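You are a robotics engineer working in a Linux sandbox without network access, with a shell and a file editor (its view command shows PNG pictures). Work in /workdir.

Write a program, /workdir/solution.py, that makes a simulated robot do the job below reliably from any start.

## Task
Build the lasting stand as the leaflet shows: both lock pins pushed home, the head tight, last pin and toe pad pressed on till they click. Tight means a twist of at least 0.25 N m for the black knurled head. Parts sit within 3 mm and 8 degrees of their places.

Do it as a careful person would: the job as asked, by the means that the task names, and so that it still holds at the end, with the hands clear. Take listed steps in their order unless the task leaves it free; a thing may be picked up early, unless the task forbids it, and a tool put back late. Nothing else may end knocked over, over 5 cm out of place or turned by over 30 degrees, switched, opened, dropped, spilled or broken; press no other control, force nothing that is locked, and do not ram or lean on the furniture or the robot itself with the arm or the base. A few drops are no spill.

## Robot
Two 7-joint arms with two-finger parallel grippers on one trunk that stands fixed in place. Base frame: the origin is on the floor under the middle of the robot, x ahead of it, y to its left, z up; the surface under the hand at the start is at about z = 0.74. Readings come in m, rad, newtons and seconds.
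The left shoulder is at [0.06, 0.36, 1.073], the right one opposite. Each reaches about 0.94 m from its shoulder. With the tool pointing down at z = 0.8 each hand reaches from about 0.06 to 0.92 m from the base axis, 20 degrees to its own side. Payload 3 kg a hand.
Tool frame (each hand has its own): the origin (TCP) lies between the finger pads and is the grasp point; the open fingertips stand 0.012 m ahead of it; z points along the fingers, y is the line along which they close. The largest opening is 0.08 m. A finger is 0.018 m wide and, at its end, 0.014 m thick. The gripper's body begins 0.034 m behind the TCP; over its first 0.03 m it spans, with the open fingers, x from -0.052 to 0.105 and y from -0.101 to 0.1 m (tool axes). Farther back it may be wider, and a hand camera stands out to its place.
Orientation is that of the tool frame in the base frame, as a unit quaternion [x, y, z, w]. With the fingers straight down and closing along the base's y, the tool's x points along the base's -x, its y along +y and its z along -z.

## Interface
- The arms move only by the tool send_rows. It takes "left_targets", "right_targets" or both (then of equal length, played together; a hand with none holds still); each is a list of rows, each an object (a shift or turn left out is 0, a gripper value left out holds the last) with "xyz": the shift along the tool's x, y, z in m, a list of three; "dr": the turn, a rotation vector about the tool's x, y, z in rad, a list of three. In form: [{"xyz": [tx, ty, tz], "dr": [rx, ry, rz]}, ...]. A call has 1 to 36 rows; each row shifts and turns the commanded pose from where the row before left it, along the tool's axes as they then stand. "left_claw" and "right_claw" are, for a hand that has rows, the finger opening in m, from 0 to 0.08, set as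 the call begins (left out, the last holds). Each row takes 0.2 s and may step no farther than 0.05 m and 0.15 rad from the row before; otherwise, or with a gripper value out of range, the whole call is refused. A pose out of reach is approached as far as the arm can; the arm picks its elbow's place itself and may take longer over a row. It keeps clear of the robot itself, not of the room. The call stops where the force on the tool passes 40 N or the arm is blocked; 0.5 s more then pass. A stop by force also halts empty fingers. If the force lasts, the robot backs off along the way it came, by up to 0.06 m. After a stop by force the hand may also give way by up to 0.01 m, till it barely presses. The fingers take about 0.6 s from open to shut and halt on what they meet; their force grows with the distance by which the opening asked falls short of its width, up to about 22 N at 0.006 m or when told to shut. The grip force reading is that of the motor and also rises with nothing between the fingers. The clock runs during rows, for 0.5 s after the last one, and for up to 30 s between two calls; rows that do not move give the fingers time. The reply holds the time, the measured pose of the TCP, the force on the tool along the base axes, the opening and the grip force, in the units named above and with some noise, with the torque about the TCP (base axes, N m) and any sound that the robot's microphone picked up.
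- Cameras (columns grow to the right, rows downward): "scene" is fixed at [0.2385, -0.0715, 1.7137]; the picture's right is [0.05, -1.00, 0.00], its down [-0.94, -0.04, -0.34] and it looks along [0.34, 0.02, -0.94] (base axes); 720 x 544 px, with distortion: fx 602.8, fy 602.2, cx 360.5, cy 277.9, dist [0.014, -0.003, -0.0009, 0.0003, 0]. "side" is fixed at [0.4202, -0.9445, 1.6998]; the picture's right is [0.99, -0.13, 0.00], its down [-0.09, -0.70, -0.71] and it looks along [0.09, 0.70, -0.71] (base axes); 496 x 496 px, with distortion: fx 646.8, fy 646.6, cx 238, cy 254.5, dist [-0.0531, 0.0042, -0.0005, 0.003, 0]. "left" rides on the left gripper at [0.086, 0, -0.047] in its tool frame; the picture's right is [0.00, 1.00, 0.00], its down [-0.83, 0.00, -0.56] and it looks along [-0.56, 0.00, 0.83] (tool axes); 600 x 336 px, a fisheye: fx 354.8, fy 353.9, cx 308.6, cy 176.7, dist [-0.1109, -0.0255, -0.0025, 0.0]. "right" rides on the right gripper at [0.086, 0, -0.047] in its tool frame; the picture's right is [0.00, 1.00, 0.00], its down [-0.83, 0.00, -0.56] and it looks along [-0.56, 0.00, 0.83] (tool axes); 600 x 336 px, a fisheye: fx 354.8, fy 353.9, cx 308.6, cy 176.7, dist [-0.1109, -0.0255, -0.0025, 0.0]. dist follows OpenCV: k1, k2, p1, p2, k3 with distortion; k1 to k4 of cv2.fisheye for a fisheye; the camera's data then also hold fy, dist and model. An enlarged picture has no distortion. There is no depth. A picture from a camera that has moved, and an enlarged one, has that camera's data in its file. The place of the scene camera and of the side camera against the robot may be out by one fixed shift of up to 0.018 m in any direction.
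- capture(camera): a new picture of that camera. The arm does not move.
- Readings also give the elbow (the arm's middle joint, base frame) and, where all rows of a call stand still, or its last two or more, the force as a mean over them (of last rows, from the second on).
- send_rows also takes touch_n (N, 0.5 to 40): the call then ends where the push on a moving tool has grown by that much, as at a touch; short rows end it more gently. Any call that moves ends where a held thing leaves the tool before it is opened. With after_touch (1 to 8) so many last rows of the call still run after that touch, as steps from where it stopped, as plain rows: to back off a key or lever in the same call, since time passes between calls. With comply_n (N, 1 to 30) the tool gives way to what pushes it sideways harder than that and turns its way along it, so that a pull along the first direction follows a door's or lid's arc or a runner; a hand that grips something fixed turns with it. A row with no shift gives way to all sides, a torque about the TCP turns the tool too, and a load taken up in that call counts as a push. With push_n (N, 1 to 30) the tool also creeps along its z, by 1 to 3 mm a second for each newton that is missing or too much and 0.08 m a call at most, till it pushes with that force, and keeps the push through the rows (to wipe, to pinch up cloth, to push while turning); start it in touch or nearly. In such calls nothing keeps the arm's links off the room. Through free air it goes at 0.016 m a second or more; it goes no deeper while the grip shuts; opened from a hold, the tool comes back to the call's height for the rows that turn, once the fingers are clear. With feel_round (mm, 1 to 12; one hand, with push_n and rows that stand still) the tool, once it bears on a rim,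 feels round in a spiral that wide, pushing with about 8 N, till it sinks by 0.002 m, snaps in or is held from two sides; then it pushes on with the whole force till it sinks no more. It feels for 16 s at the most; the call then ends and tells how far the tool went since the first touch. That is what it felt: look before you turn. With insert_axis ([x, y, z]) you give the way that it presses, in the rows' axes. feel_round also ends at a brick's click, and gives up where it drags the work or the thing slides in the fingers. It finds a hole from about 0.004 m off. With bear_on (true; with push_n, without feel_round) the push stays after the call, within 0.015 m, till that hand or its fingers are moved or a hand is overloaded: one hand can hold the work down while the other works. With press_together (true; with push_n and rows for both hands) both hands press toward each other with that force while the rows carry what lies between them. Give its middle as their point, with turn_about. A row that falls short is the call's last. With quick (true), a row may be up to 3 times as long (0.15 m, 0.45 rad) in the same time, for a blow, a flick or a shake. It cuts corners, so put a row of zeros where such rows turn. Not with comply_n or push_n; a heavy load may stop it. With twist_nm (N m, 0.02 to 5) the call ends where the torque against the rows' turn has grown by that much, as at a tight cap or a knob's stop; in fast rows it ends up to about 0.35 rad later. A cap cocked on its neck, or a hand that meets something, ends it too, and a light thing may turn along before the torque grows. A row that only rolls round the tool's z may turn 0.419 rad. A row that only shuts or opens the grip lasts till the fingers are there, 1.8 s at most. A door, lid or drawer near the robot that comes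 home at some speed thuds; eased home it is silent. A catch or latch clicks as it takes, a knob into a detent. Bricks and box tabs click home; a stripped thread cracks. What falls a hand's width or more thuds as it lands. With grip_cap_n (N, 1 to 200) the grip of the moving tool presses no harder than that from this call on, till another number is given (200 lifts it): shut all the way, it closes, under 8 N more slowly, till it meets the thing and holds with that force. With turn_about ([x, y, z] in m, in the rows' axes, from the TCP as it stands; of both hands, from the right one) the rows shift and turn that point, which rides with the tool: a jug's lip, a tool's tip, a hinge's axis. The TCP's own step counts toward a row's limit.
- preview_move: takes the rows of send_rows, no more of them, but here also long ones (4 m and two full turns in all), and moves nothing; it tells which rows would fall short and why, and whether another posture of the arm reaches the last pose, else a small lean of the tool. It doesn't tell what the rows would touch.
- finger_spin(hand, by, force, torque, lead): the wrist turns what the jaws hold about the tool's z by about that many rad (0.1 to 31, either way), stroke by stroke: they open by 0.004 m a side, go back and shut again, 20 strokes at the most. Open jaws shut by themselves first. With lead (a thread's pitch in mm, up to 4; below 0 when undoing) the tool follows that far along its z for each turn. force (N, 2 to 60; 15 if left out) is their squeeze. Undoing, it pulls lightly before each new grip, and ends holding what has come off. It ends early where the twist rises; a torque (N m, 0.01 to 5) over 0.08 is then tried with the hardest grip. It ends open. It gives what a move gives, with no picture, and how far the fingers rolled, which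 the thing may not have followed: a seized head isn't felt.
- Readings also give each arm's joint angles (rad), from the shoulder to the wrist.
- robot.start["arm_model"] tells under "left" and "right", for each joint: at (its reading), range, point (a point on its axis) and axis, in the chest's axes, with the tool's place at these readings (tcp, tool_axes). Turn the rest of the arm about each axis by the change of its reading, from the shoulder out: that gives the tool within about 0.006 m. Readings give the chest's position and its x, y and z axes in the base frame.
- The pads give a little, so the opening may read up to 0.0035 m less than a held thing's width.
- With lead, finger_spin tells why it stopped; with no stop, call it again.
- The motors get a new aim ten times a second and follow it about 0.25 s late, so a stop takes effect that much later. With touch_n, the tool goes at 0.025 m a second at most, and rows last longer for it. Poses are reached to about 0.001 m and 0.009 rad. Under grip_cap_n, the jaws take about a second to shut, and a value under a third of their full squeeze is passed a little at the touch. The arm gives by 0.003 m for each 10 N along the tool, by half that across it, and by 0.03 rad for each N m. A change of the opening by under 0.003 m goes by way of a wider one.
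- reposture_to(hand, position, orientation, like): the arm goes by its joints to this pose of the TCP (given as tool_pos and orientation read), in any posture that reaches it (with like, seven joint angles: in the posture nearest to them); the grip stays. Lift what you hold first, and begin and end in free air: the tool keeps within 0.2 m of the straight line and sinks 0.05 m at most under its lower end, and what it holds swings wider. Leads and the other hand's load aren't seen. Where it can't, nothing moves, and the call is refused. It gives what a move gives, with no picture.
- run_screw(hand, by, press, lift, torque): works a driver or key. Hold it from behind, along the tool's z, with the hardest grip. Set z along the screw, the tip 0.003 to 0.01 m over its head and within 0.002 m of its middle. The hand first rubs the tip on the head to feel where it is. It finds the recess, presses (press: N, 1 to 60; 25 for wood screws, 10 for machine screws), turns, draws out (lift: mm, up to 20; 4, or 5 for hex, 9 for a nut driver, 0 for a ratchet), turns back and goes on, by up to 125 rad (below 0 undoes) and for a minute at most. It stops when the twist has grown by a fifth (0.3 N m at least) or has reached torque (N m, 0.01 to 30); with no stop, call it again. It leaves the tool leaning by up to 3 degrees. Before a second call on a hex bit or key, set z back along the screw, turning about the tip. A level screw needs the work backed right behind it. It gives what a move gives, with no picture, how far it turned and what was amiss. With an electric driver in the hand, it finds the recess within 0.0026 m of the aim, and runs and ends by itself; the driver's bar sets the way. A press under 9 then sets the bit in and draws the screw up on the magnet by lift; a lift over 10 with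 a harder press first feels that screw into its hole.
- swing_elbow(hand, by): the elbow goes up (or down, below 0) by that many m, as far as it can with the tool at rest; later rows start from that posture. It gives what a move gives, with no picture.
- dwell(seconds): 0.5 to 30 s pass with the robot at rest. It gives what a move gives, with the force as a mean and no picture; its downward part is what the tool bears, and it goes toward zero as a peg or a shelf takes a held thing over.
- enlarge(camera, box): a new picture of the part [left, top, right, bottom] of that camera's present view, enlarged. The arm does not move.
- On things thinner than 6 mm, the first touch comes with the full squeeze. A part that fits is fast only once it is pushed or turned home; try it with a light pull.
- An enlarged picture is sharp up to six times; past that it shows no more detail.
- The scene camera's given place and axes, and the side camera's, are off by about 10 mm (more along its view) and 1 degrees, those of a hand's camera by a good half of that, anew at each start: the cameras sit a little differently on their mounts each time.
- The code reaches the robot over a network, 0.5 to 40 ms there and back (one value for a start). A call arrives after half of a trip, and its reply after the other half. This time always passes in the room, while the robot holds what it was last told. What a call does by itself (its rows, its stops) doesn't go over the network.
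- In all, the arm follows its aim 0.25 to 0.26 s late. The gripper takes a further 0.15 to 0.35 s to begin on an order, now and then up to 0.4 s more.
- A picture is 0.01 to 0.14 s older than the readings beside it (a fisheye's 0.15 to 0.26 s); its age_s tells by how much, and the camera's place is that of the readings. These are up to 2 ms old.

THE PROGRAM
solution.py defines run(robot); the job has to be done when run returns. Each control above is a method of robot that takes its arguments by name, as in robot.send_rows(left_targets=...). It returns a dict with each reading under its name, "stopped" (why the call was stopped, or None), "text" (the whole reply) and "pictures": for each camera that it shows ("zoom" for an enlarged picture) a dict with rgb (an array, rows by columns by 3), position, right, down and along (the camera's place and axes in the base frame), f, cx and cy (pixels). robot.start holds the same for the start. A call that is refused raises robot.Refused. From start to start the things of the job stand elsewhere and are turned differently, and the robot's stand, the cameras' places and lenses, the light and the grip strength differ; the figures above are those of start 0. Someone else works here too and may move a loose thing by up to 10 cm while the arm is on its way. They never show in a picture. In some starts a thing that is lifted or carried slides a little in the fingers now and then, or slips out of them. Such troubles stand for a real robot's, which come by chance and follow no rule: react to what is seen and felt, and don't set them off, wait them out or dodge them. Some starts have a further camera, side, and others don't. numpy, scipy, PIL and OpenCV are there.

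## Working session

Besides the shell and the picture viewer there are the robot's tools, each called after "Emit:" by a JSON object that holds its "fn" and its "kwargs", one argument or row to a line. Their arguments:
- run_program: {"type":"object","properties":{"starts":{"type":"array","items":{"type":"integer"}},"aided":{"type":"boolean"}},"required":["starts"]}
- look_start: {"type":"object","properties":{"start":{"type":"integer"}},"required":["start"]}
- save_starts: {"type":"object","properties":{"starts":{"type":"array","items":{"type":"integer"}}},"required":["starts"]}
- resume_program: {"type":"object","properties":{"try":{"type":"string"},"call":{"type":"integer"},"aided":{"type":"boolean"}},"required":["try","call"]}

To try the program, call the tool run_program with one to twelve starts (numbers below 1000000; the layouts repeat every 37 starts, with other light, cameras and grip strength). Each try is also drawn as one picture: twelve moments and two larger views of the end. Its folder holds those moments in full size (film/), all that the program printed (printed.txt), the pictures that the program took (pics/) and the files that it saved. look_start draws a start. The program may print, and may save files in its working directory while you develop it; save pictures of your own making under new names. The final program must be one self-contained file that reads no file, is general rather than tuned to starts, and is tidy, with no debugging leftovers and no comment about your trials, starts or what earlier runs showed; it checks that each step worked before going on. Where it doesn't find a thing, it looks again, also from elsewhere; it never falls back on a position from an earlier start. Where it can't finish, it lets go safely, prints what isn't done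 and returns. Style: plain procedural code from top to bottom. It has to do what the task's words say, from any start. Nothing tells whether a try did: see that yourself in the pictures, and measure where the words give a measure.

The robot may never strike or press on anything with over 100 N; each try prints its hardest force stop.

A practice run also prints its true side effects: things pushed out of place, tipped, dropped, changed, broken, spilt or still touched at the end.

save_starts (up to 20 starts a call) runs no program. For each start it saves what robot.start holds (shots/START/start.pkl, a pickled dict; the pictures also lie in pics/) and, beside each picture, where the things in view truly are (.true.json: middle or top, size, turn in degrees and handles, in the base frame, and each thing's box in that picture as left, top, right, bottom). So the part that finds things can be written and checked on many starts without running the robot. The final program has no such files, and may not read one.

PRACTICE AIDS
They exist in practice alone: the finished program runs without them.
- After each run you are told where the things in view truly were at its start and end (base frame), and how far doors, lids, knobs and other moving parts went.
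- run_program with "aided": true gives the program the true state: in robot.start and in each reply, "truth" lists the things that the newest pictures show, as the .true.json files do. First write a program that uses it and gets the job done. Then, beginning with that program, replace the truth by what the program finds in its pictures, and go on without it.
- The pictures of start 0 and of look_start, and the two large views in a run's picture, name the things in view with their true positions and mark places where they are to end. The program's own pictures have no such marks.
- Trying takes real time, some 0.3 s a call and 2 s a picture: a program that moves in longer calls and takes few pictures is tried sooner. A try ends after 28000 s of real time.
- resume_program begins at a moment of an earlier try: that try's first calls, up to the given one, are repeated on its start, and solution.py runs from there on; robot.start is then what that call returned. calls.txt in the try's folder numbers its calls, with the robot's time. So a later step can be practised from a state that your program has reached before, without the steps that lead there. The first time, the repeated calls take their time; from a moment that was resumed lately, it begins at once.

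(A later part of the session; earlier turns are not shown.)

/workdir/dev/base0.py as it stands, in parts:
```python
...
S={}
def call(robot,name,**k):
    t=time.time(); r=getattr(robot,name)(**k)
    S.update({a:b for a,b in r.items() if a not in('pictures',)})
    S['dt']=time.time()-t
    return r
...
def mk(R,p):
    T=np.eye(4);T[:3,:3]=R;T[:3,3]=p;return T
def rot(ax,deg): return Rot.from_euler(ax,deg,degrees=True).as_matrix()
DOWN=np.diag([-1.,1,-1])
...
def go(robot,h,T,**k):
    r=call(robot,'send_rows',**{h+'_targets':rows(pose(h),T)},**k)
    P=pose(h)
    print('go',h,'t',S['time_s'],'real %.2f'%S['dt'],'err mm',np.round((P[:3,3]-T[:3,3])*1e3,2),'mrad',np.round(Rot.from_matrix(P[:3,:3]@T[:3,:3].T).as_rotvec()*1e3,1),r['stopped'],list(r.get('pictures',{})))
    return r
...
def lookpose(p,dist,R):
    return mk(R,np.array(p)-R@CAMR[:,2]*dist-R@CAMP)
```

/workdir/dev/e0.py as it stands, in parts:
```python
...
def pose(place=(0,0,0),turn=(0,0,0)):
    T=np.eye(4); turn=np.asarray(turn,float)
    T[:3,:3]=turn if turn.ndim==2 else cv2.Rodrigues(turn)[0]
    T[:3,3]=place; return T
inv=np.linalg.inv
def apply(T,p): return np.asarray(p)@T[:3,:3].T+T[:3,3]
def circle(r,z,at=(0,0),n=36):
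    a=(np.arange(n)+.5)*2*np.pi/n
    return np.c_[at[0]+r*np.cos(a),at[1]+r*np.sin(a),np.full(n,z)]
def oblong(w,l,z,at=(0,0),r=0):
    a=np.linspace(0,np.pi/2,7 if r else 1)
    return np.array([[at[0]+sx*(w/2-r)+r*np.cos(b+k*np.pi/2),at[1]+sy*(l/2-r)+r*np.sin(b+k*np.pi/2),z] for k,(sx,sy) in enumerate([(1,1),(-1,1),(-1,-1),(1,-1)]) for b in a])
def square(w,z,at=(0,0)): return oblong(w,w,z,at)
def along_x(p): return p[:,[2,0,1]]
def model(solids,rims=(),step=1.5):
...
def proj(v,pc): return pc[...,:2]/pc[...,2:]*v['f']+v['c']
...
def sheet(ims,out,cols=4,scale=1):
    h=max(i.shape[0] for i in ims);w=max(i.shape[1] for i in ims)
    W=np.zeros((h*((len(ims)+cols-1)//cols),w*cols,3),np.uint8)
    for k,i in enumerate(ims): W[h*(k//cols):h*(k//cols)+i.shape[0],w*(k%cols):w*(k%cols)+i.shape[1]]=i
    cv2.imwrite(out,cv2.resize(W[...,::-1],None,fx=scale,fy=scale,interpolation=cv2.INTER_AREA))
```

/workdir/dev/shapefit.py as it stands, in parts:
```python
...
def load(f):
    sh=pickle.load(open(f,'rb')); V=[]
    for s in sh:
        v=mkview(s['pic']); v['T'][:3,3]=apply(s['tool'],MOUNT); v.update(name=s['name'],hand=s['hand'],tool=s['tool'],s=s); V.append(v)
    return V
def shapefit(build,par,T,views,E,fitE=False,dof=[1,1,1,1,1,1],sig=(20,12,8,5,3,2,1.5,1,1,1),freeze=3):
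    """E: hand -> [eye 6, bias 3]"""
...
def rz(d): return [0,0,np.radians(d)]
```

View /tmp/m.png

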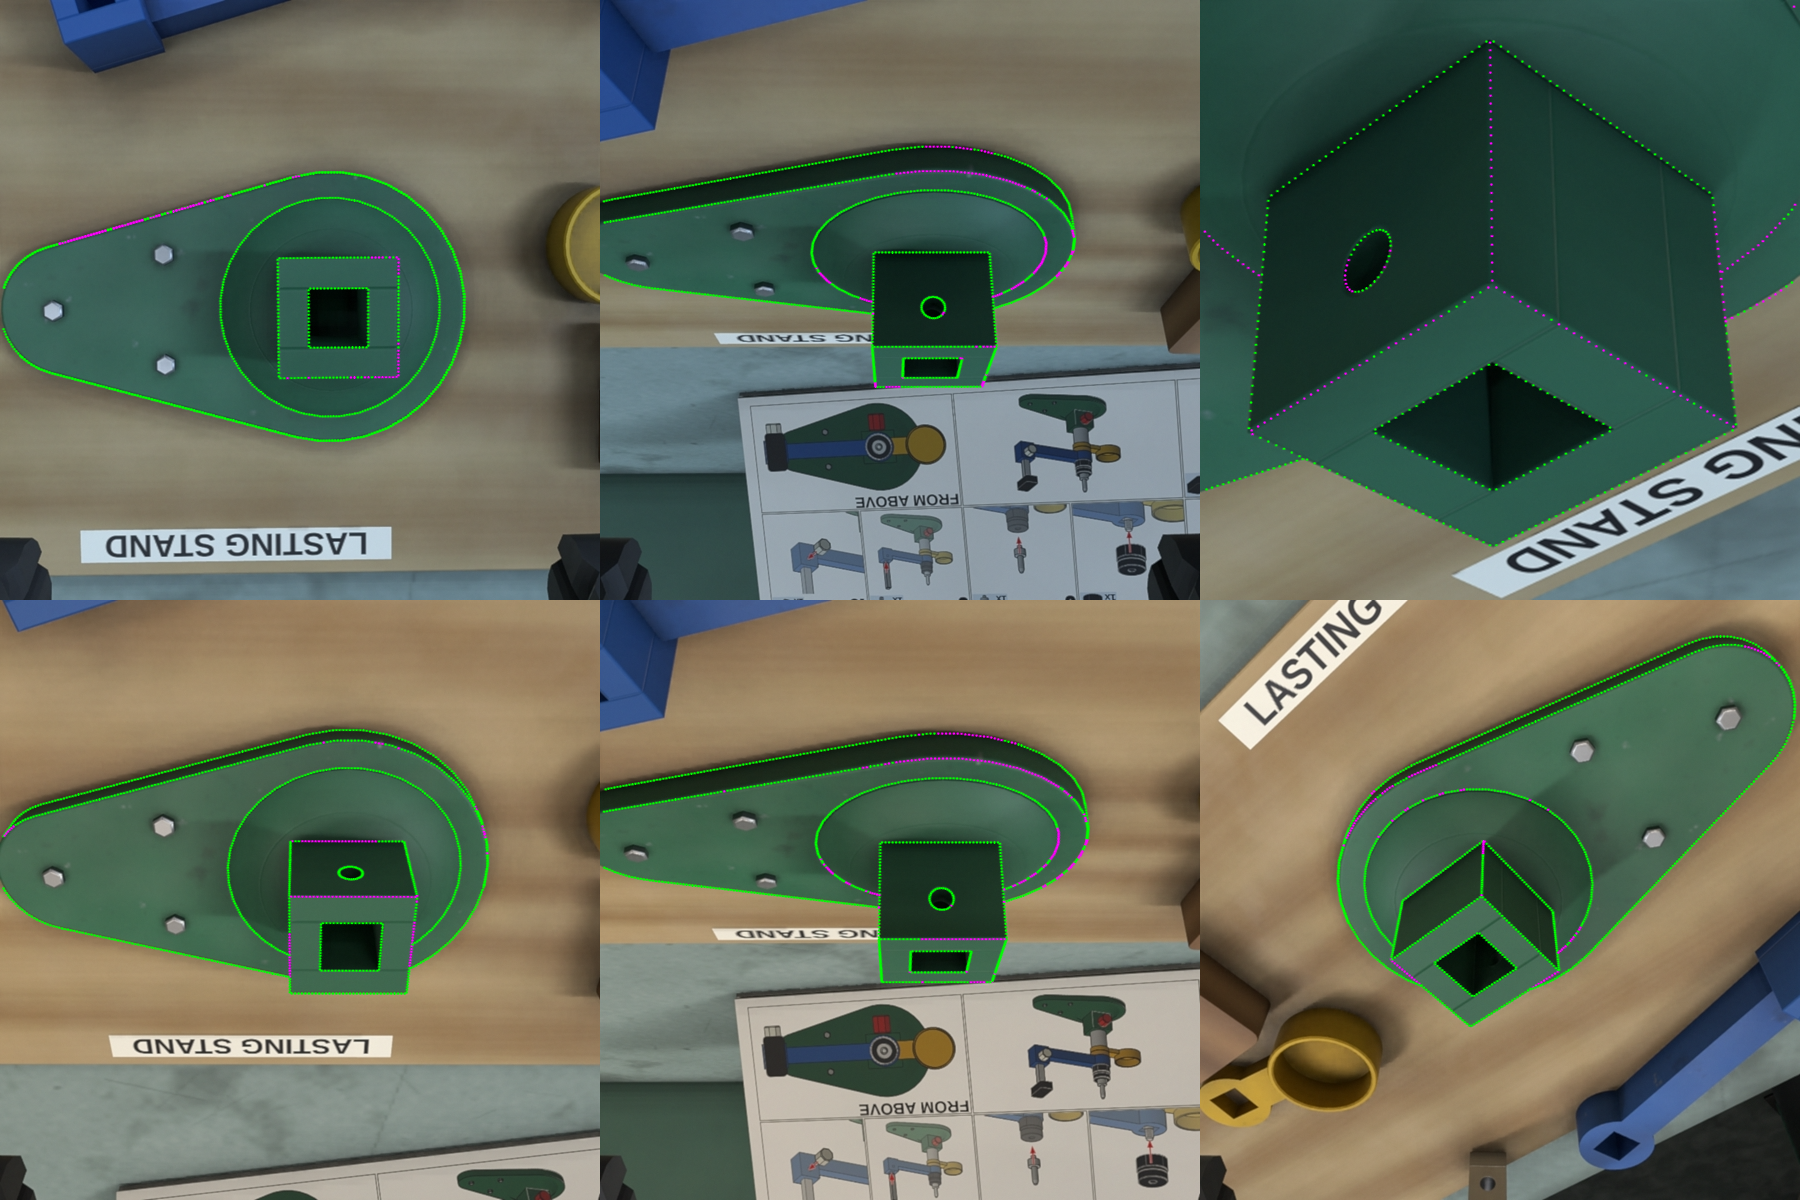

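```bash
cd /workdir/dev; python3 -c "
import pickle
for i in (1,5,8,11):
    s=pickle.load(open(f'../shots/{i}/start.pkl','rb')); print(s['left_orientation'],s['right_orientation'],s['pictures']['left']['right'],s['pictures']['left']['along'],s['chest axes'])
"
cat > f1.py <<'E'
from shapefit import *
V=load('geo0.pkl')
def foot(w=46,wi=23,z0=22,hz=46,hr=4.5,R=62,r=30,L=120,t=12,R2=49,b1=60,b2=26,b3=125,bz=15,br=4):
    return model([[square(w,z0),square(w,62)],[circle(R,0),circle(r,0,(0,-L)),circle(R,t),circle(r,t,(0,-L))]],[(square(wi,62),Z),(along_x(circle(hr,-w/2,(0,hz))),-X),(circle(R2,12),Z)],1.37)
E={'left':np.array([-.0006,-.0017,-.008,.0099,.0096,.0103,0,0,0]),'right':np.array([-3.66, -2.15, -5, -2.72,  5.29, -5.09,0,0,0])*1e-3}
par=dict(w=46,wi=23,z0=22,hz=46,hr=4.5,t=11.5,R2=50)
par,T,ims=shapefit(foot,par,pose([.625,.015,.754]),V[:11]+V[30:37]+[V[k] for k in(21,26,28,29,63)],E,True,sig=(5,3,3,2,2,1.5,1,1,1),freeze=2)
print({k:v*1e3 for k,v in E.items()})
pickle.dump(E,open('E0.pkl','wb'))
E
python3 f1.py; cat > f2.py <<'E'
from shapefit import *
V=load('geo0.pkl'); E=pickle.load(open('E0.pkl','rb'))
import inspect
def go(f,T,ks,dof=[1,1,0,0,0,1]):
    par={k:v.default for k,v in inspect.signature(f).parameters.items()}; print(f.__name__,end=' ')
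    return shapefit(f,par,T,[V[k] for k in ks],E,dof=dof,freeze=1,sig=(12,10,8,6,5,4,3,2,1.5,1,1,1))[2]
M=lambda s,r=():model(s,r,1.37)
def column(w=22,z1=40,R=17,z2=80,w2=18,z3=120,w3=14,z4=123,r=5,r2=4,hz=24,hr=4.5):
    return M([[square(w,0),square(w,z1+1)],[circle(R,z1),circle(R,z2)],[square(w2,z2-1),square(w2,z3),square(w3,z4)],[circle(r,z4-1),circle(r,136),circle(r2,138)]],[(along_x(circle(hr,s*w/2,(0,hz))),s*X) for s in(1,-1)]+[(square(w2+.1,z2),Z)])
def holder(R=20,h=10,w=24,L=66,Rc=28,H=22,Ri=25,wi=19):
    return M([[circle(R,0),circle(R,h)],[oblong(w,40,0,(0,30)),oblong(w,40,h,(0,30))],[circle(Rc,0,(0,L)),circle(Rc,H,(0,L))]],[(square(wi,h),Z),(circle(Ri,H,(0,L)),Z)])
def ring(R=20,h=11,R2=19,Ri=14):
    return M([[circle(R2,0),circle(R,12-h),circle(R,h),circle(R2,12)]],[(circle(Ri,12),Z)])
def arm(R=21,h=22,w=20,L=150,a=36,b=34,H=42,wi=19,ws=15,hz=27,hr=3.5,zb=0):
    return M([[circle(R,0),circle(R,h)],[oblong(w,140,zb,(0,-75)),oblong(w,140,h,(0,-75))],[oblong(a,b,0,(0,-L)),oblong(a,b,H,(0,-L))]],[(square(wi,h),Z),(square(ws,H,(0,-L)),Z),(along_x(circle(hr,-a/2,(-L,hz))),-X)])
def red(R=11.9,k=24,r=4,z1=30,L=33,r2=2.5,c=1,c2=1.5):
    return M([[along_x(circle(q,z,n=8)) for q,z in[(R-c2,-k),(R,c2-k),(R,-c),(R-c,0)]],[along_x(circle(q,z)) for q,z in[(r,-1),(r,z1),(r2,57-k)]]])
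def white(R=11.9,k=24,r=3,z1=20,L=23,r2=1.5,c=1,c2=1.5):
    return M([[along_x(circle(q,z,n=8)) for q,z in[(R-c2,-k),(R,c2-k),(R,-c),(R-c,0)]],[along_x(circle(q,z)) for q,z in[(r,-1),(r,z1),(r2,47-k)]]])
def head(R=19,h=18,R2=18,z2=31,R3=17,ri=5):
    return M([[circle(R,0),circle(R,h)],[circle(R2,h-1),circle(R2,z2),circle(R3,32)]],[(circle(ri,32),Z)])
def pad(w=30,l=56,r=6,h=17,c=1):
    return M([[oblong(w,l,0,r=r),oblong(w,l,h,r=r),oblong(w-2*c,l-2*c,18,r=r-c)]])
def post(w=14,z=93,w2=11,H=95,hz=21,hr=3.5):
    return M([[square(w,20),square(w,z),square(w2,H)]],[(along_x(circle(hr,s*w/2,(0,hz))),s*X) for s in(1,-1)])
def last(R=10,z0=9,z1=20,r=5,z2=47,r2=3,H=54):
    return M([[circle(R,z0),circle(R,z1)],[circle(r,z1-1),circle(r,z2),circle(r2,H)]])
def rack(w=50,l=150,h=20,r=5):
    return M([[oblong(w,l,0,r=r),oblong(w,l,h,r=r)]])
def block(w=70,l=70,h=25,r=8,wi=24):
    return M([[oblong(w,l,0,r=r),oblong(w,l,h,r=r)]],[(square(wi,h),Z)])
I=[]
I+=go(column,pose([.467,.146,.754],rz(138)),range(20,25))[1:5:3]
I+=go(holder,pose([.601,.175,.754],rz(172))@pose([0,-.037,0]),range(11,16))[1:2]
I+=go(ring,pose([.472,.282,.754]),range(16,20))[1:2]
I+=go(arm,pose([.474,-.007,.754],rz(16))@pose([0,.073,0]),range(25,30))[0:4:3]
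I+=go(red,pose([.525-.0045,-.22,.765]),range(37,42))[0:1]
I+=go(white,pose([.52+.0005,-.29,.765]),range(42,46))[1:2]
I+=go(head,pose([.628,-.218,.754]),range(46,50))[1:2]
I+=go(pad,pose([.55,-.376,.754],rz(124)),range(50,54))[0:1]
I+=go(post,pose([.69,-.23,.754]),range(54,58))[3:4]
I+=go(last,pose([.69,-.33,.765]),range(58,62))[1:2]
I+=go(rack,pose([.69,-.28,.754]),[54,55,57,59,61,62,63,64,65])[5:9:3]
I+=go(block,pose([.665,.17,.754]),range(11,16))[:2]
sheet(I,'/tmp/m.png',4,.8)
E
export OMP_NUM_THREADS=1 OPENBLAS_NUM_THREADS=1; time python3 f2.py
```

```text
[0.0, 1.0, 0.0, 0.0] [0.0, 1.0, 0.0, 0.0] [-2.0e-04  1.0e+00  2.8e-03] [ 0.5625  0.0024 -0.8269] [[1.0, 0.0, 0.0], [0.0, 1.0, 0.0], [0.0, 0.0, 1.0]]
[0.001, 1.0, 0.0, 0.0] [0.0, 1.0, 0.0, 0.0] [ 2.9e-03  1.0e+00 -8.0e-04] [ 0.5602 -0.0022 -0.8283] [[1.0, 0.0, 0.0], [0.0, 1.0, 0.0], [0.0, 0.0, 1.0]]
[0.0, 1.0, 0.0, 0.0] [0.0, 1.0, 0.0, 0.0] [-0.0018  1.      0.0017] [ 0.563   0.0024 -0.8265] [[1.0, 0.0, 0.0], [0.0, 1.0, 0.0], [0.0, 0.0, 1.0]]
[0.0, 1.0, 0.0, 0.0] [0.0, 1.0, 0.0, 0.0] [-7.e-04  1.e+00  2.e-04] [ 5.601e-01  6.000e-04 -8.284e-01] [[1.0, 0.0004, 0.0], [-0.0004, 1.0, 0.0], [0.0, 0.0, 1.0]]
{'w': 46.1, 'wi': 22.76, 'z0': 21.7, 'hz': 45.87, 'hr': 4.55, 't': 10.84, 'R2': 50.42} [624.84  15.08 754.23] [-0.09  0.09  0.04] [0.95 0.87 0.84 0.89 0.87 0.8  0.8  0.52 0.65 0.35 0.71 0.88 0.8  0.84 0.84 0.91 0.8  0.69 0.69 0.62 0.79 0.79 0.58]
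{'left': array([-0.73, -1.69, -8.2 ,  9.07, 10.92,  4.69,  0.  ,  0.  ,  0.  ]), 'right': array([-2.16, -0.77, -5.27,  1.62,  0.38, -0.82, -0.02, -0.32,  0.18])}
column {'w': 22.02, 'z1': 39.63, 'R': 16.99, 'z2': 79.67, 'w2': 18.07, 'z3': 118.81, 'w3': 12.21, 'z4': 121.65, 'r': 4.91, 'r2': 3.97, 'hz': 22.96, 'hr': 4.77} [467.08 146.25 754.  ] [  0.     0.   137.55] [0.81 0.79 0.71 0.76 0.75]
holder {'R': 19.99, 'h': 9.97, 'w': 23.95, 'L': 66.26, 'Rc': 28.09, 'H': 21.4, 'Ri': 25.08, 'wi': 18.86} [605.96 211.41 754.  ] [  0.     0.   171.92] [0.91 0.89 0.88 0.88 0.46]
ring {'R': 20.03, 'h': 11.46, 'R2': 19.3, 'Ri': 14.04} [471.96 282.23 754.  ] [ 0.    0.   -1.98] [0.74 0.28 1.   0.44]
arm {'R': 21.11, 'h': 21.77, 'w': 22.08, 'L': 150.62, 'a': 34.11, 'b': 34.03, 'H': 41.95, 'wi': 18.62, 'ws': 14.88, 'hz': 27.94, 'hr': 3.42, 'zb': -0.07} [453.    63.44 754.  ] [ 0.    0.   16.29] [0.98 0.97 0.86 0.96 0.97]
red {'R': 12.05, 'k': 23.91, 'r': 4.01, 'z1': 30.67, 'L': 33.0, 'r2': 2.28, 'c': 1.72, 'c2': 1.54} [ 519.73 -219.96  765.  ] [ 0.    0.   -0.37] [0.47 0.45 0.42 0.25 0.43]
white {'R': 12.15, 'k': 23.91, 'r': 2.96, 'z1': 20.34, 'L': 23.0, 'r2': 0.99, 'c': 1.24, 'c2': 1.22} [ 520.08 -290.07  765.  ] [ 0.    0.   -0.23] [0.23 0.43 0.56 0.38]
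head {'R': 18.56, 'h': 17.64, 'R2': 17.92, 'z2': 31.52, 'R3': 17.77, 'ri': 4.65} [ 627.95 -217.79  754.  ] [0.   0.   1.16] [0.42 0.33 0.51 0.33]
pad {'w': 29.61, 'l': 55.94, 'r': 5.66, 'h': 17.15, 'c': 0.69} [ 550.01 -375.9   754.  ] [  0.     0.   124.08] [0.63 0.63 0.37 0.78]
post {'w': 13.98, 'z': 94.1, 'w2': 11.1, 'H': 95.41, 'hz': 21.76, 'hr': 3.47} [ 690.08 -229.96  754.  ] [ 0.    0.   -0.24] [0.59 0.27 0.48 0.79]
last {'R': 10.09, 'z0': 9.15, 'z1': 21.21, 'r': 4.98, 'z2': 48.0, 'r2': 3.02, 'H': 54.53} [ 689.94 -330.18  765.  ] [  0.     0.   -51.67] [0.9  0.73 0.25 0.16]
rack {'w': 50.25, 'l': 153.35, 'h': 19.96, 'r': 5.46} [ 690.08 -276.6   754.  ] [0. 0. 0.] [0.73 0.51 0.22 0.65 0.53 0.67 0.41 0.68 0.5 ]
block {'w': 70.17, 'l': 64.57, 'h': 25.01, 'r': 0.31, 'wi': 24.08} [670.21 172.45 754.  ] [0.  0.  0.1] [0.25 0.31 0.33 0.31 0.13]
real	0m39.896s
user	0m39.510s
sys	0m0.363s
```

View /tmp/m.png

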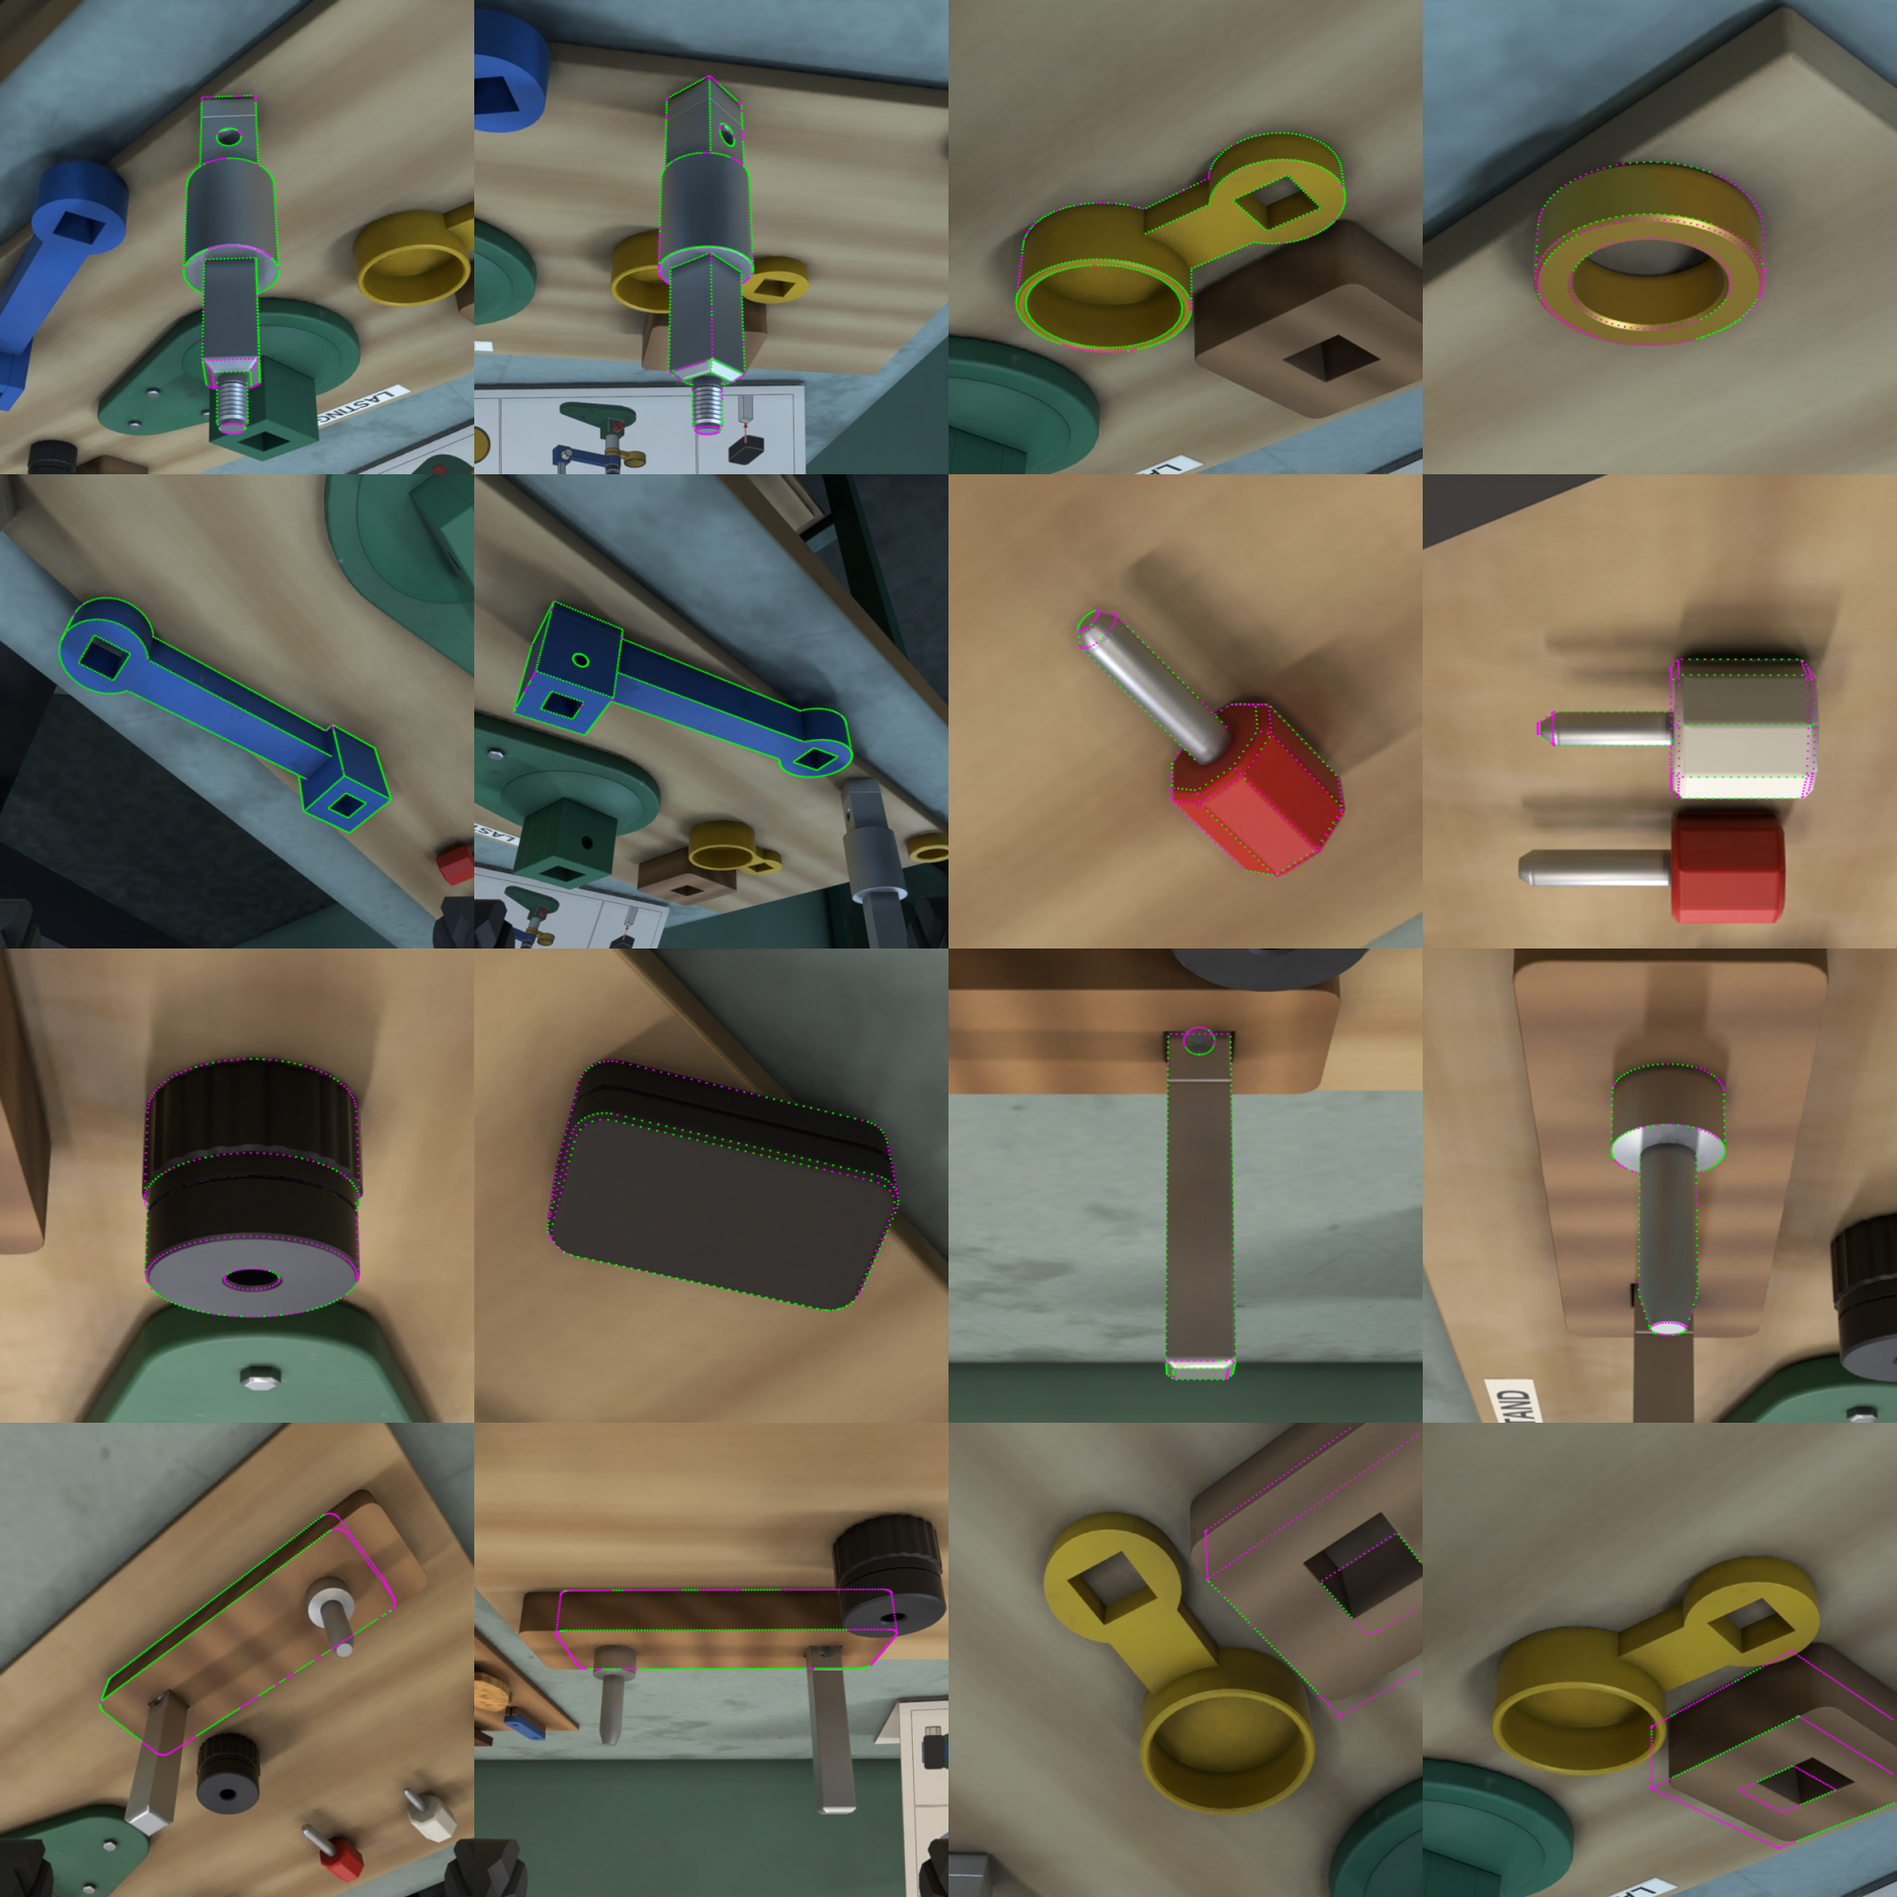

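```bash
cd /workdir; cat dev/base0.py > solution.py; cat >> solution.py <<'E'
def run(robot):
    S.update(robot.start)
    shots=[]
    def snap(h,o):
        call(robot,'dwell',seconds=0.5)
        r=call(robot,'enlarge',camera=h,box=[308-130,176-130,308+130,176+130])
        shots.append(dict(name='hand',hand=h,tool=pose(h),other=pose(o),pic=r['pictures']['zoom'],q=S[o+'_joint angles']))
    for h,o,s in(('right','left',1),('left','right',-1)):
        go(robot,o,mk(DOWN,[.55,.25*s,1.0]))
        go(robot,h,lookpose([.55,.25*s,1.09],.55,rot('z',90*s)@rot('y',-56)@DOWN))
        for yaw in(0,-90*s,-179*s):
            go(robot,o,mk(rot('z',yaw)@DOWN,[.55,.25*s,1.0]),**{o+'_claw':.04}); snap(h,o)
        go(robot,o,mk(rot('z',-90*s)@DOWN,[.55,.25*s,1.0]))
        go(robot,o,mk(DOWN,[.55,.25*s,1.0]))
        go(robot,h,mk(DOWN,[.55,-.25*s,1.0]))
    P=np.array(S['left_tool_pos'])
    def show(t): 
        print(t,np.round((np.array(S['left_tool_pos'])-P)*1e3,1),S['left_orientation'],S['time_s'])
    for d in [.0002]*5+[-.0002]*5+[.001]*3+[-.001]*3+[.01,-.01,.01,-.01]:
        call(robot,'send_rows',left_targets=[{'xyz':[0,d,0]},{},{}]); show(d)
    for i in range(4):
        call(robot,'send_rows',left_targets=[{'xyz':[0,0,.005]}],touch_n=5); show('down')
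        call(robot,'dwell',seconds=.5); show('dwell')
    pickle.dump(shots,open('shots.pkl','wb'))
E
sed -i "s/^    print('go'/    0 and print('go'/" solution.py
```

```text
(no output)
```

Emit:
{"fn": "run_program", "kwargs": {
  "starts": [0],
  "aided": true
}}

```text
start 0: the program ran to its end; ended at 76 s after 56 calls; force stops 0; side effects: none; picture: runs/006_start0/film.png
truly, at the start (base frame, m): steel column middle [0.467, 0.146, 0.823], turned 48.0 degrees; red lock pin middle [0.525, -0.22, 0.765], turned -90.0 degrees; yellow tack holder middle [0.601, 0.175, 0.765], turned 82.0 degrees; brass height ring middle [0.472, 0.282, 0.76], turned -149.0 degrees; blue toe arm middle [0.474, -0.007, 0.775], turned -74.0 degrees; square toe post middle [0.69, -0.23, 0.801], turned -90.0 degrees; white lock pin middle [0.52, -0.29, 0.765], turned -90.0 degrees; black knurled head middle [0.628, -0.218, 0.77], turned -131.0 degrees; steel last pin middle [0.69, -0.33, 0.792], turned -90.0 degrees; rubber toe pad middle [0.55, -0.376, 0.763], turned 124.0 degrees; green cast foot middle [0.625, -0.029, 0.785], turned -90.0 degrees; stand kit board middle [0.605, -0.03, 0.759], turned -90.0 degrees; black heel top piece middle [0.708, -0.457, 0.759], turned 0.0 degrees; orange heel lift middle [0.703, -0.538, 0.758], turned 0.0 degrees; left-foot cork filler middle [0.814, -0.456, 0.757], turned 0.0 degrees; stand leaflet middle [0.938, 0.101, 0.873], turned -79.0 degrees
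truly, at the end (base frame, m): steel column middle [0.467, 0.146, 0.823], turned 48.0 degrees; red lock pin middle [0.525, -0.22, 0.765], turned -90.0 degrees; yellow tack holder middle [0.601, 0.175, 0.765], turned 82.0 degrees; brass height ring middle [0.472, 0.282, 0.76], turned -149.0 degrees; blue toe arm middle [0.474, -0.007, 0.775], turned -74.0 degrees; square toe post middle [0.69, -0.23, 0.801], turned -90.0 degrees; white lock pin middle [0.52, -0.29, 0.765], turned -90.0 degrees; black knurled head middle [0.628, -0.218, 0.77], turned -131.0 degrees; steel last pin middle [0.69, -0.33, 0.792], turned -90.0 degrees; rubber toe pad middle [0.55, -0.376, 0.763], turned 124.0 degrees; stand kit board middle [0.605, -0.03, 0.759], turned -90.0 degrees; green cast foot middle [0.625, -0.029, 0.785], turned -90.0 degrees; black heel top piece middle [0.708, -0.457, 0.759], turned 0.0 degrees; orange heel lift middle [0.703, -0.538, 0.758], turned 0.0 degrees; left-foot cork filler middle [0.814, -0.456, 0.757], turned 0.0 degrees; stand leaflet middle [0.938, 0.101, 0.873], turned -79.0 degrees
0.0002 [ 0.2 -1.  -0.1] [-0.001, 1.0, 0.0, 0.002] 47.6
0.0002 [ 0.2 -1.  -0.1] [-0.001, 1.0, 0.0, 0.002] 48.8
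0.0002 [0. 0. 0.] [-0.001, 1.0, 0.0, 0.002] 49.9
0.0002 [ 0.   0.  -0.1] [-0.001, 1.0, 0.0, 0.002] 51.0
0.0002 [ 0.   0.  -0.1] [-0.001, 1.0, 0.0, 0.002] 52.1
-0.0002 [ 0.   0.  -0.1] [-0.001, 1.0, 0.0, 0.002] 53.3
-0.0002 [ 0.   0.  -0.1] [-0.001, 1.0, 0.0, 0.002] 54.4
-0.0002 [ 0.1 -1.   0. ] [-0.001, 1.0, 0.0, 0.002] 55.5
-0.0002 [ 0.1 -1.   0. ] [-0.001, 1.0, 0.0, 0.002] 56.6
-0.0002 [ 0.1 -1.   0. ] [-0.001, 1.0, 0.0, 0.002] 57.8
0.001 [-0.1  0.1 -0.1] [-0.001, 1.0, 0.0, 0.002] 58.9
0.001 [ 0.   1.1 -1.2] [-0.001, 1.0, 0.0, 0.002] 60.0
0.001 [-0.1  2.   0. ] [-0.001, 1.0, 0.0, 0.002] 61.2
-0.001 [-0.2  1.1 -0.1] [-0.001, 1.0, 0.0, 0.002] 62.3
-0.001 [ 0.   0.  -1.2] [-0.001, 1.0, 0.0, 0.002] 63.4
-0.001 [ 0.2 -0.9 -1.3] [-0.001, 1.0, 0.0, 0.002] 64.6
0.01 [-0.4  8.5 -0.6] [-0.001, 1.0, 0.0, 0.002] 65.7
-0.01 [ 0.  -0.4 -0.5] [-0.001, 1.0, 0.0, 0.002] 66.8
0.01 [-0.6  9.1 -0.6] [-0.001, 1.0, 0.0, 0.002] 68.0
-0.01 [ 0.  -0.8 -0.6] [-0.001, 1.0, 0.0, 0.002] 69.1
down [ 0.3 -0.5 -5.8] [-0.001, 1.0, 0.0, 0.002] 69.8
dwell [ 0.2 -0.5 -5.8] [-0.001, 1.0, 0.0, 0.002] 70.8
down [  0.3  -0.8 -11.1] [-0.001, 1.0, 0.0, 0.001] 71.5
dwell [  0.3  -0.8 -10.9] [-0.001, 1.0, 0.0, 0.002] 72.6
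down [  0.3  -0.8 -15.9] [-0.001, 1.0, 0.0, 0.002] 73.3
dwell [  0.3  -0.8 -15.7] [-0.001, 1.0, 0.0, 0.002] 74.3
down [ -0.8  -0.7 -21. ] [-0.001, 1.0, 0.0, 0.002] 75.0
dwell [ -0.3  -0.6 -20.9] [-0.001, 1.0, 0.0, 0.002] 76.1
```

```bash
cd /workdir; d=$(ls -d runs/* | tail -1); cp $d/shots.pkl dev/hand0.pkl; cd dev; cat > f3.py <<'E'
from shapefit import *
V=load('hand0.pkl'); E=pickle.load(open('E0.pkl','rb'))
I=[]
for k,v in enumerate(V):
    e=E[v['hand']];C=inv(v['T']@pose(e[:3],e[3:6]))@v['s']['other']
    ax=Y if k%3==1 else X
    j,i=np.indices((760,640))
    P=((i-320)/2000)[...,None]*ax+((j-700)/2000)[...,None]*Z
    uv=proj(v,apply(C,P)).astype(np.float32)
    im=cv2.remap(v['rgb'],uv[...,0],uv[...,1],cv2.INTER_CUBIC); im=(255*(im/255)**.7).astype(np.uint8)
    o=im.copy()
    for a in range(-160,161,20): cv2.line(o,(320+2*a,0),(320+2*a,760),(255,255,0),1)
    for a in range(-340,21,20): cv2.line(o,(0,700+2*a),(640,700+2*a),(255,255,0),1)
    im=cv2.addWeighted(im,.75,o,.25,0)
    for a in range(-160,161,40): cv2.putText(im,str(a),(320+2*a,12),0,.4,(255,255,0))
    for a in range(-340,21,20): cv2.putText(im,str(a),(0,700+2*a),0,.4,(255,255,0))
    cv2.putText(im,'Y' if k%3==1 else 'X',(600,50),0,1,(255,0,0),2)
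    I.append(im)
sheet(I,'/tmp/m.png',3)
E
python3 f3.py
```

```text
(no output)
```

View /tmp/m.png

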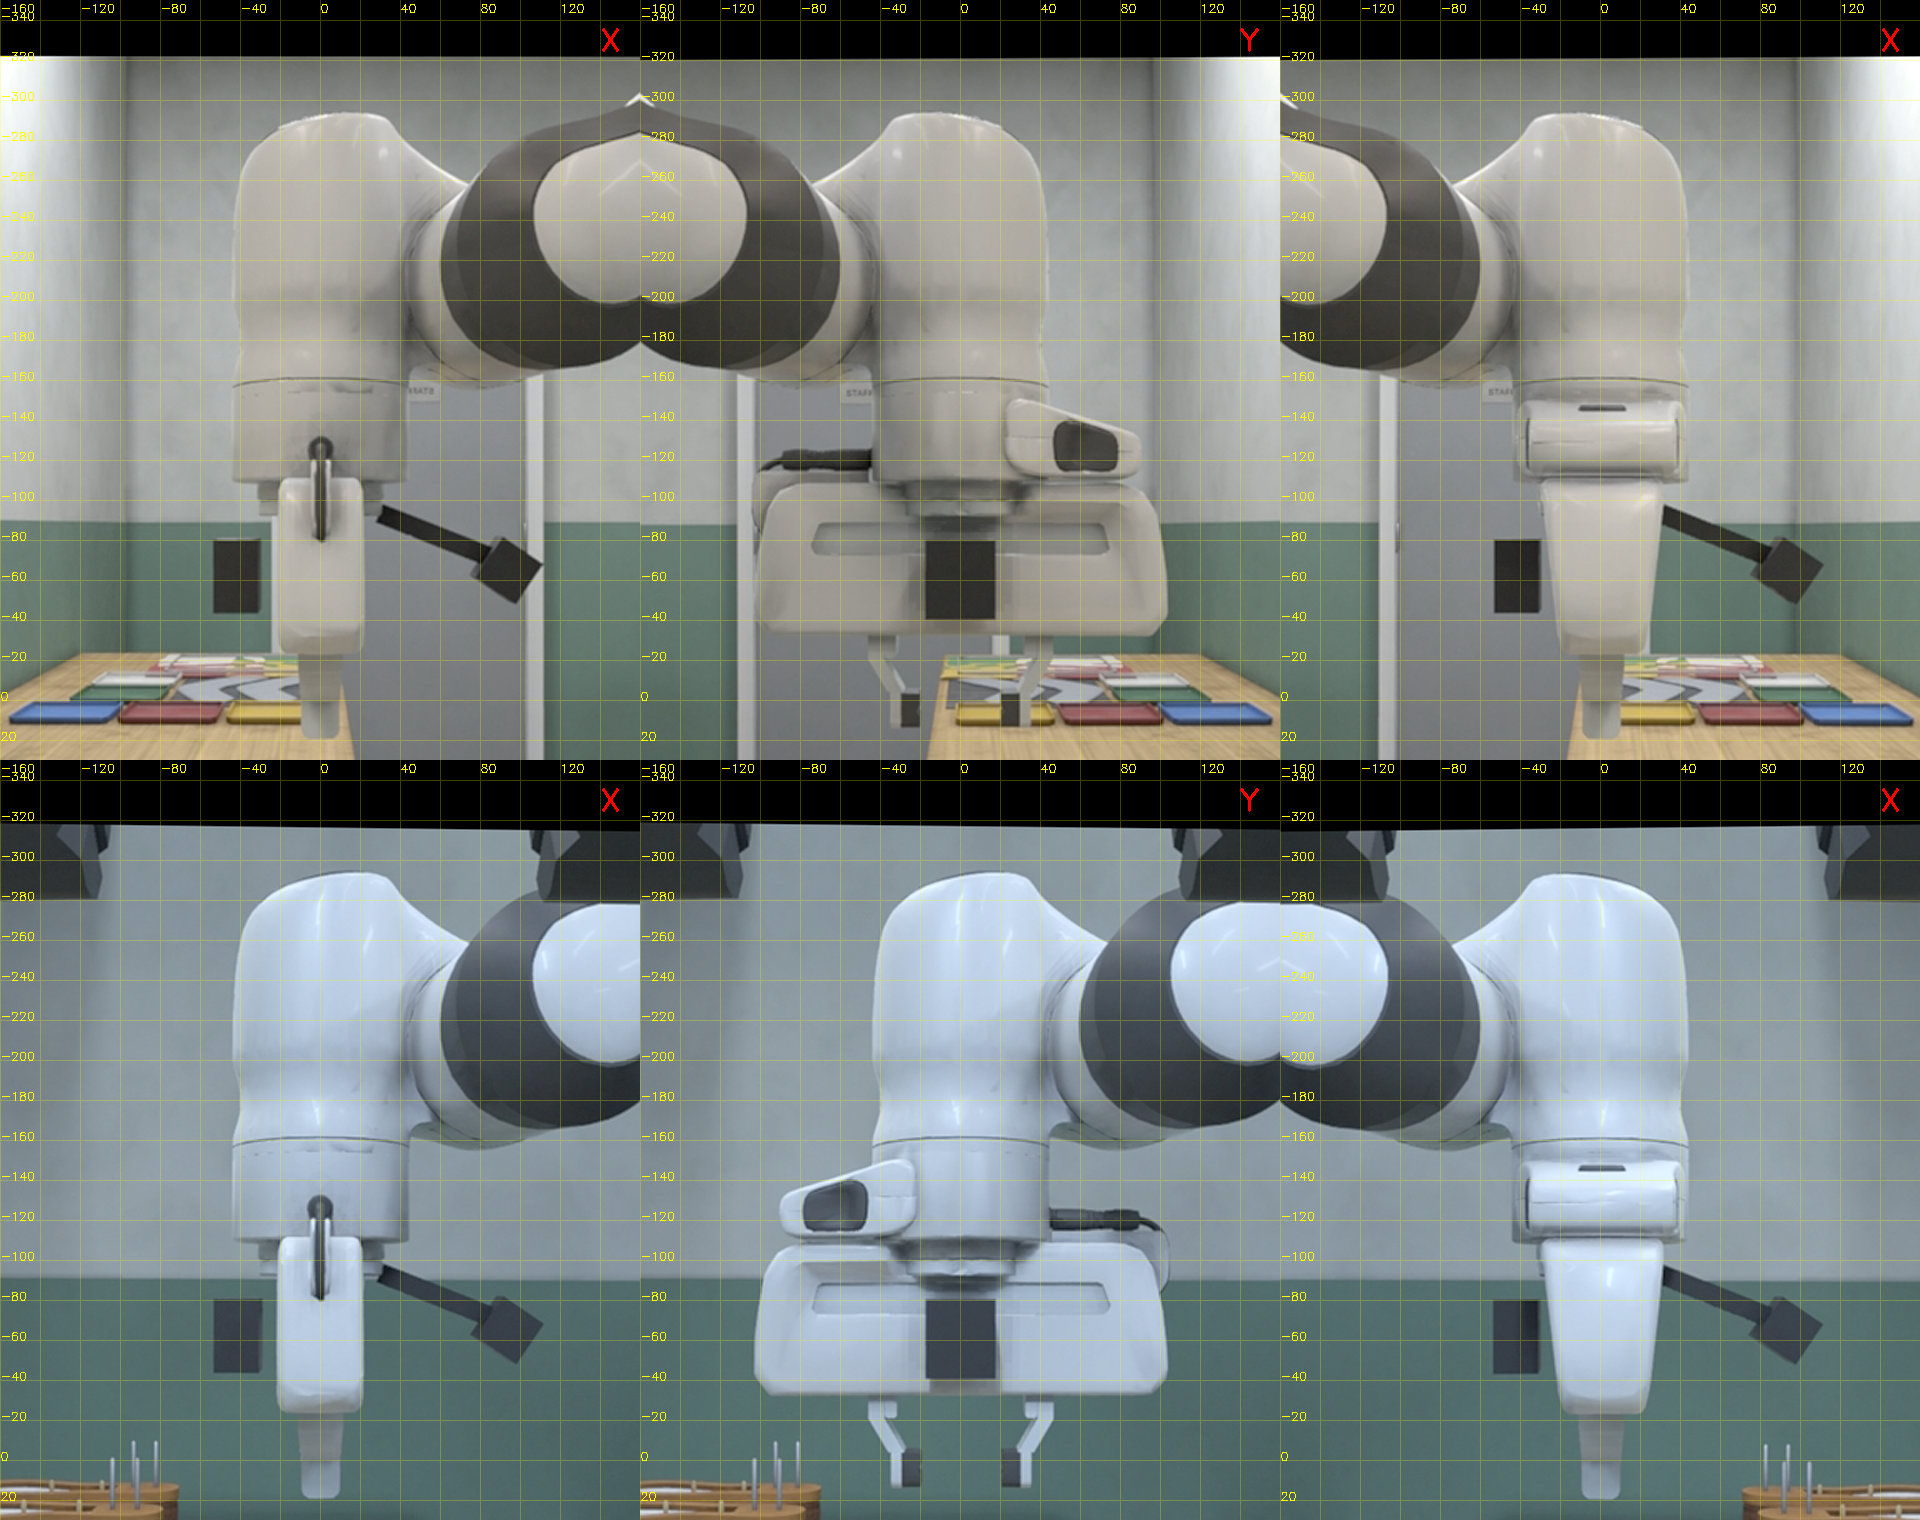

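```bash
cd /workdir; sed -i "s/^    print('go'/    0 and print('go'/" dev/base0.py; cat >> dev/base0.py <<'E'
F=np.array([.625,.015,.754])
def tr(x=0,y=0,z=0): return mk(np.eye(3),np.array([x,y,z])/1000)
def say(t,h,r):
    extra=[l for l in r['text'].split('\n') if not l.startswith(('time_s','left_','right_','chest','left joints','right joints'))]
    print(t,S['time_s'],np.round((np.array(S[h+'_tool_pos'])-F)*1e3,1),'F',S[h+'_wrist_force'],'M',S[h+'_ft_torque'],'op',S[h+'_opening'],S[h+'_grip_force'],r['stopped'],extra)
shots=[]
def snap(robot,h,name,box=(178,170,438,336)):
    r=call(robot,'enlarge',camera=h,box=list(box))
    shots.append(dict(name=name,hand=h,tool=pose(h),pic=r['pictures']['zoom'],opening=S[h+'_opening']))
    pickle.dump(shots,open('shots.pkl','wb'))
def claw(robot,h,w):
    r=call(robot,'send_rows',**{h+'_targets':[{}],h+'_claw':w}); say('claw',h,r)
def pick(robot,h,G,w,name):
    U=G.copy();U[2,3]=1.03; P=pose(h);P[2,3]=1.03; go(robot,h,P)
    go(robot,h,U,**{h+'_claw':w}); go(robot,h,tr(z=10)@G); r=go(robot,h,G,touch_n=8); say('at '+name,h,r); claw(robot,h,0)
    r=go(robot,h,U); say('lifted',h,r); snap(robot,h,name)
def leave(robot,h,w):
    claw(robot,h,w); go(robot,h,pose(h)@tr(z=-60)); P=pose(h);P[2,3]=1.05; go(robot,h,P)
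def feel(robot,h,ax,n=10,mm=3):
    r=call(robot,'send_rows',**{h+'_targets':[{}]*5},push_n=n,feel_round=mm,insert_axis=(pose(h)[:3,:3].T@ax).tolist()); say('feel',h,r)
def put(robot,h,G,ax,d,name):
    ax=np.array(ax); A=tr(*(-ax*d))@G; U=A.copy(); U[2,3]=1.03
    go(robot,h,U); go(robot,h,A); call(robot,'dwell',seconds=.5); r=go(robot,h,A); print('goal',(G[:3,3]-F)*1e3); say('over',h,r); snap(robot,h,name+'_over')
    r=go(robot,h,tr(*(ax*2))@G,touch_n=5); say('touch',h,r)
def at(R,x,y,z): return mk(R,F+np.array([x,y,z])/1000)
E
cat dev/base0.py > solution.py; cat >> solution.py <<'E'
def run(robot):
    S.update(robot.start); D=[0,0,-1]
    h='left'
    pick(robot,h,mk(rot('z',-42.4)@DOWN,[.4671,.1462,.754+.113]),.04,'column')
    put(robot,h,at(DOWN,0,0,22+113),D,45,'column'); feel(robot,h,D); leave(robot,h,.04)
    go(robot,h,mk(DOWN,[.5,.35,1.05]))
    h='right'; R=rot('y',-28)@DOWN
    pick(robot,h,mk(R,[.52-.016,-.22,.765+.005]),.04,'red')
    put(robot,h,at(R,-23-16,0,46+5),[1,0,0],38,'red'); feel(robot,h,[1,0,0]); snap(robot,h,'red_in'); leave(robot,h,.04)
    go(robot,h,mk(DOWN,[.5,-.35,1.05]))
    h='left'
    G=mk(rot('z',171.9),[.606,.2114,.754])@mk(rot('z',180)@DOWN,[0,.029,.014])
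    pick(robot,h,G,.045,'holder')
    put(robot,h,at(rot('z',-179.9)@DOWN,0,29,102+14),D,63,'holder'); feel(robot,h,D,5); leave(robot,h,.045)
    go(robot,h,at(rot('z',-60)@DOWN,0,100,280))
    pick(robot,h,mk(DOWN,[.472,.2822,.754+.014]),.06,'ring')
    put(robot,h,at(DOWN,0,0,112+14+4),D,50,'ring'); leave(robot,h,.06)
    G=mk(rot('z',16.3),[.453,.0634,.754])@mk(rot('z',-90)@DOWN,[0,-.075,.015])
    pick(robot,h,G,.045,'arm')
    put(robot,h,at(rot('z',-90)@DOWN,0,-75,124+15),D,41,'arm'); feel(robot,h,D,5); leave(robot,h,.045)
    go(robot,h,mk(DOWN,[.5,.35,1.05]))
    call(robot,'capture',camera='scene')
E
sed -i "s/mk(rot('z',180)@DOWN,\[0,.029/mk(rot('z',90)@DOWN,[0,.029/; s/rot('z',-179.9)@DOWN,0,29/rot('z',89.9)@DOWN,0,29/" solution.py
sed -i "s/^    put(robot,h,at(rot('z',89.9)/    go(robot,h,at(DOWN,0,100,280))\n&/" solution.py
```

```text
(no output)
```

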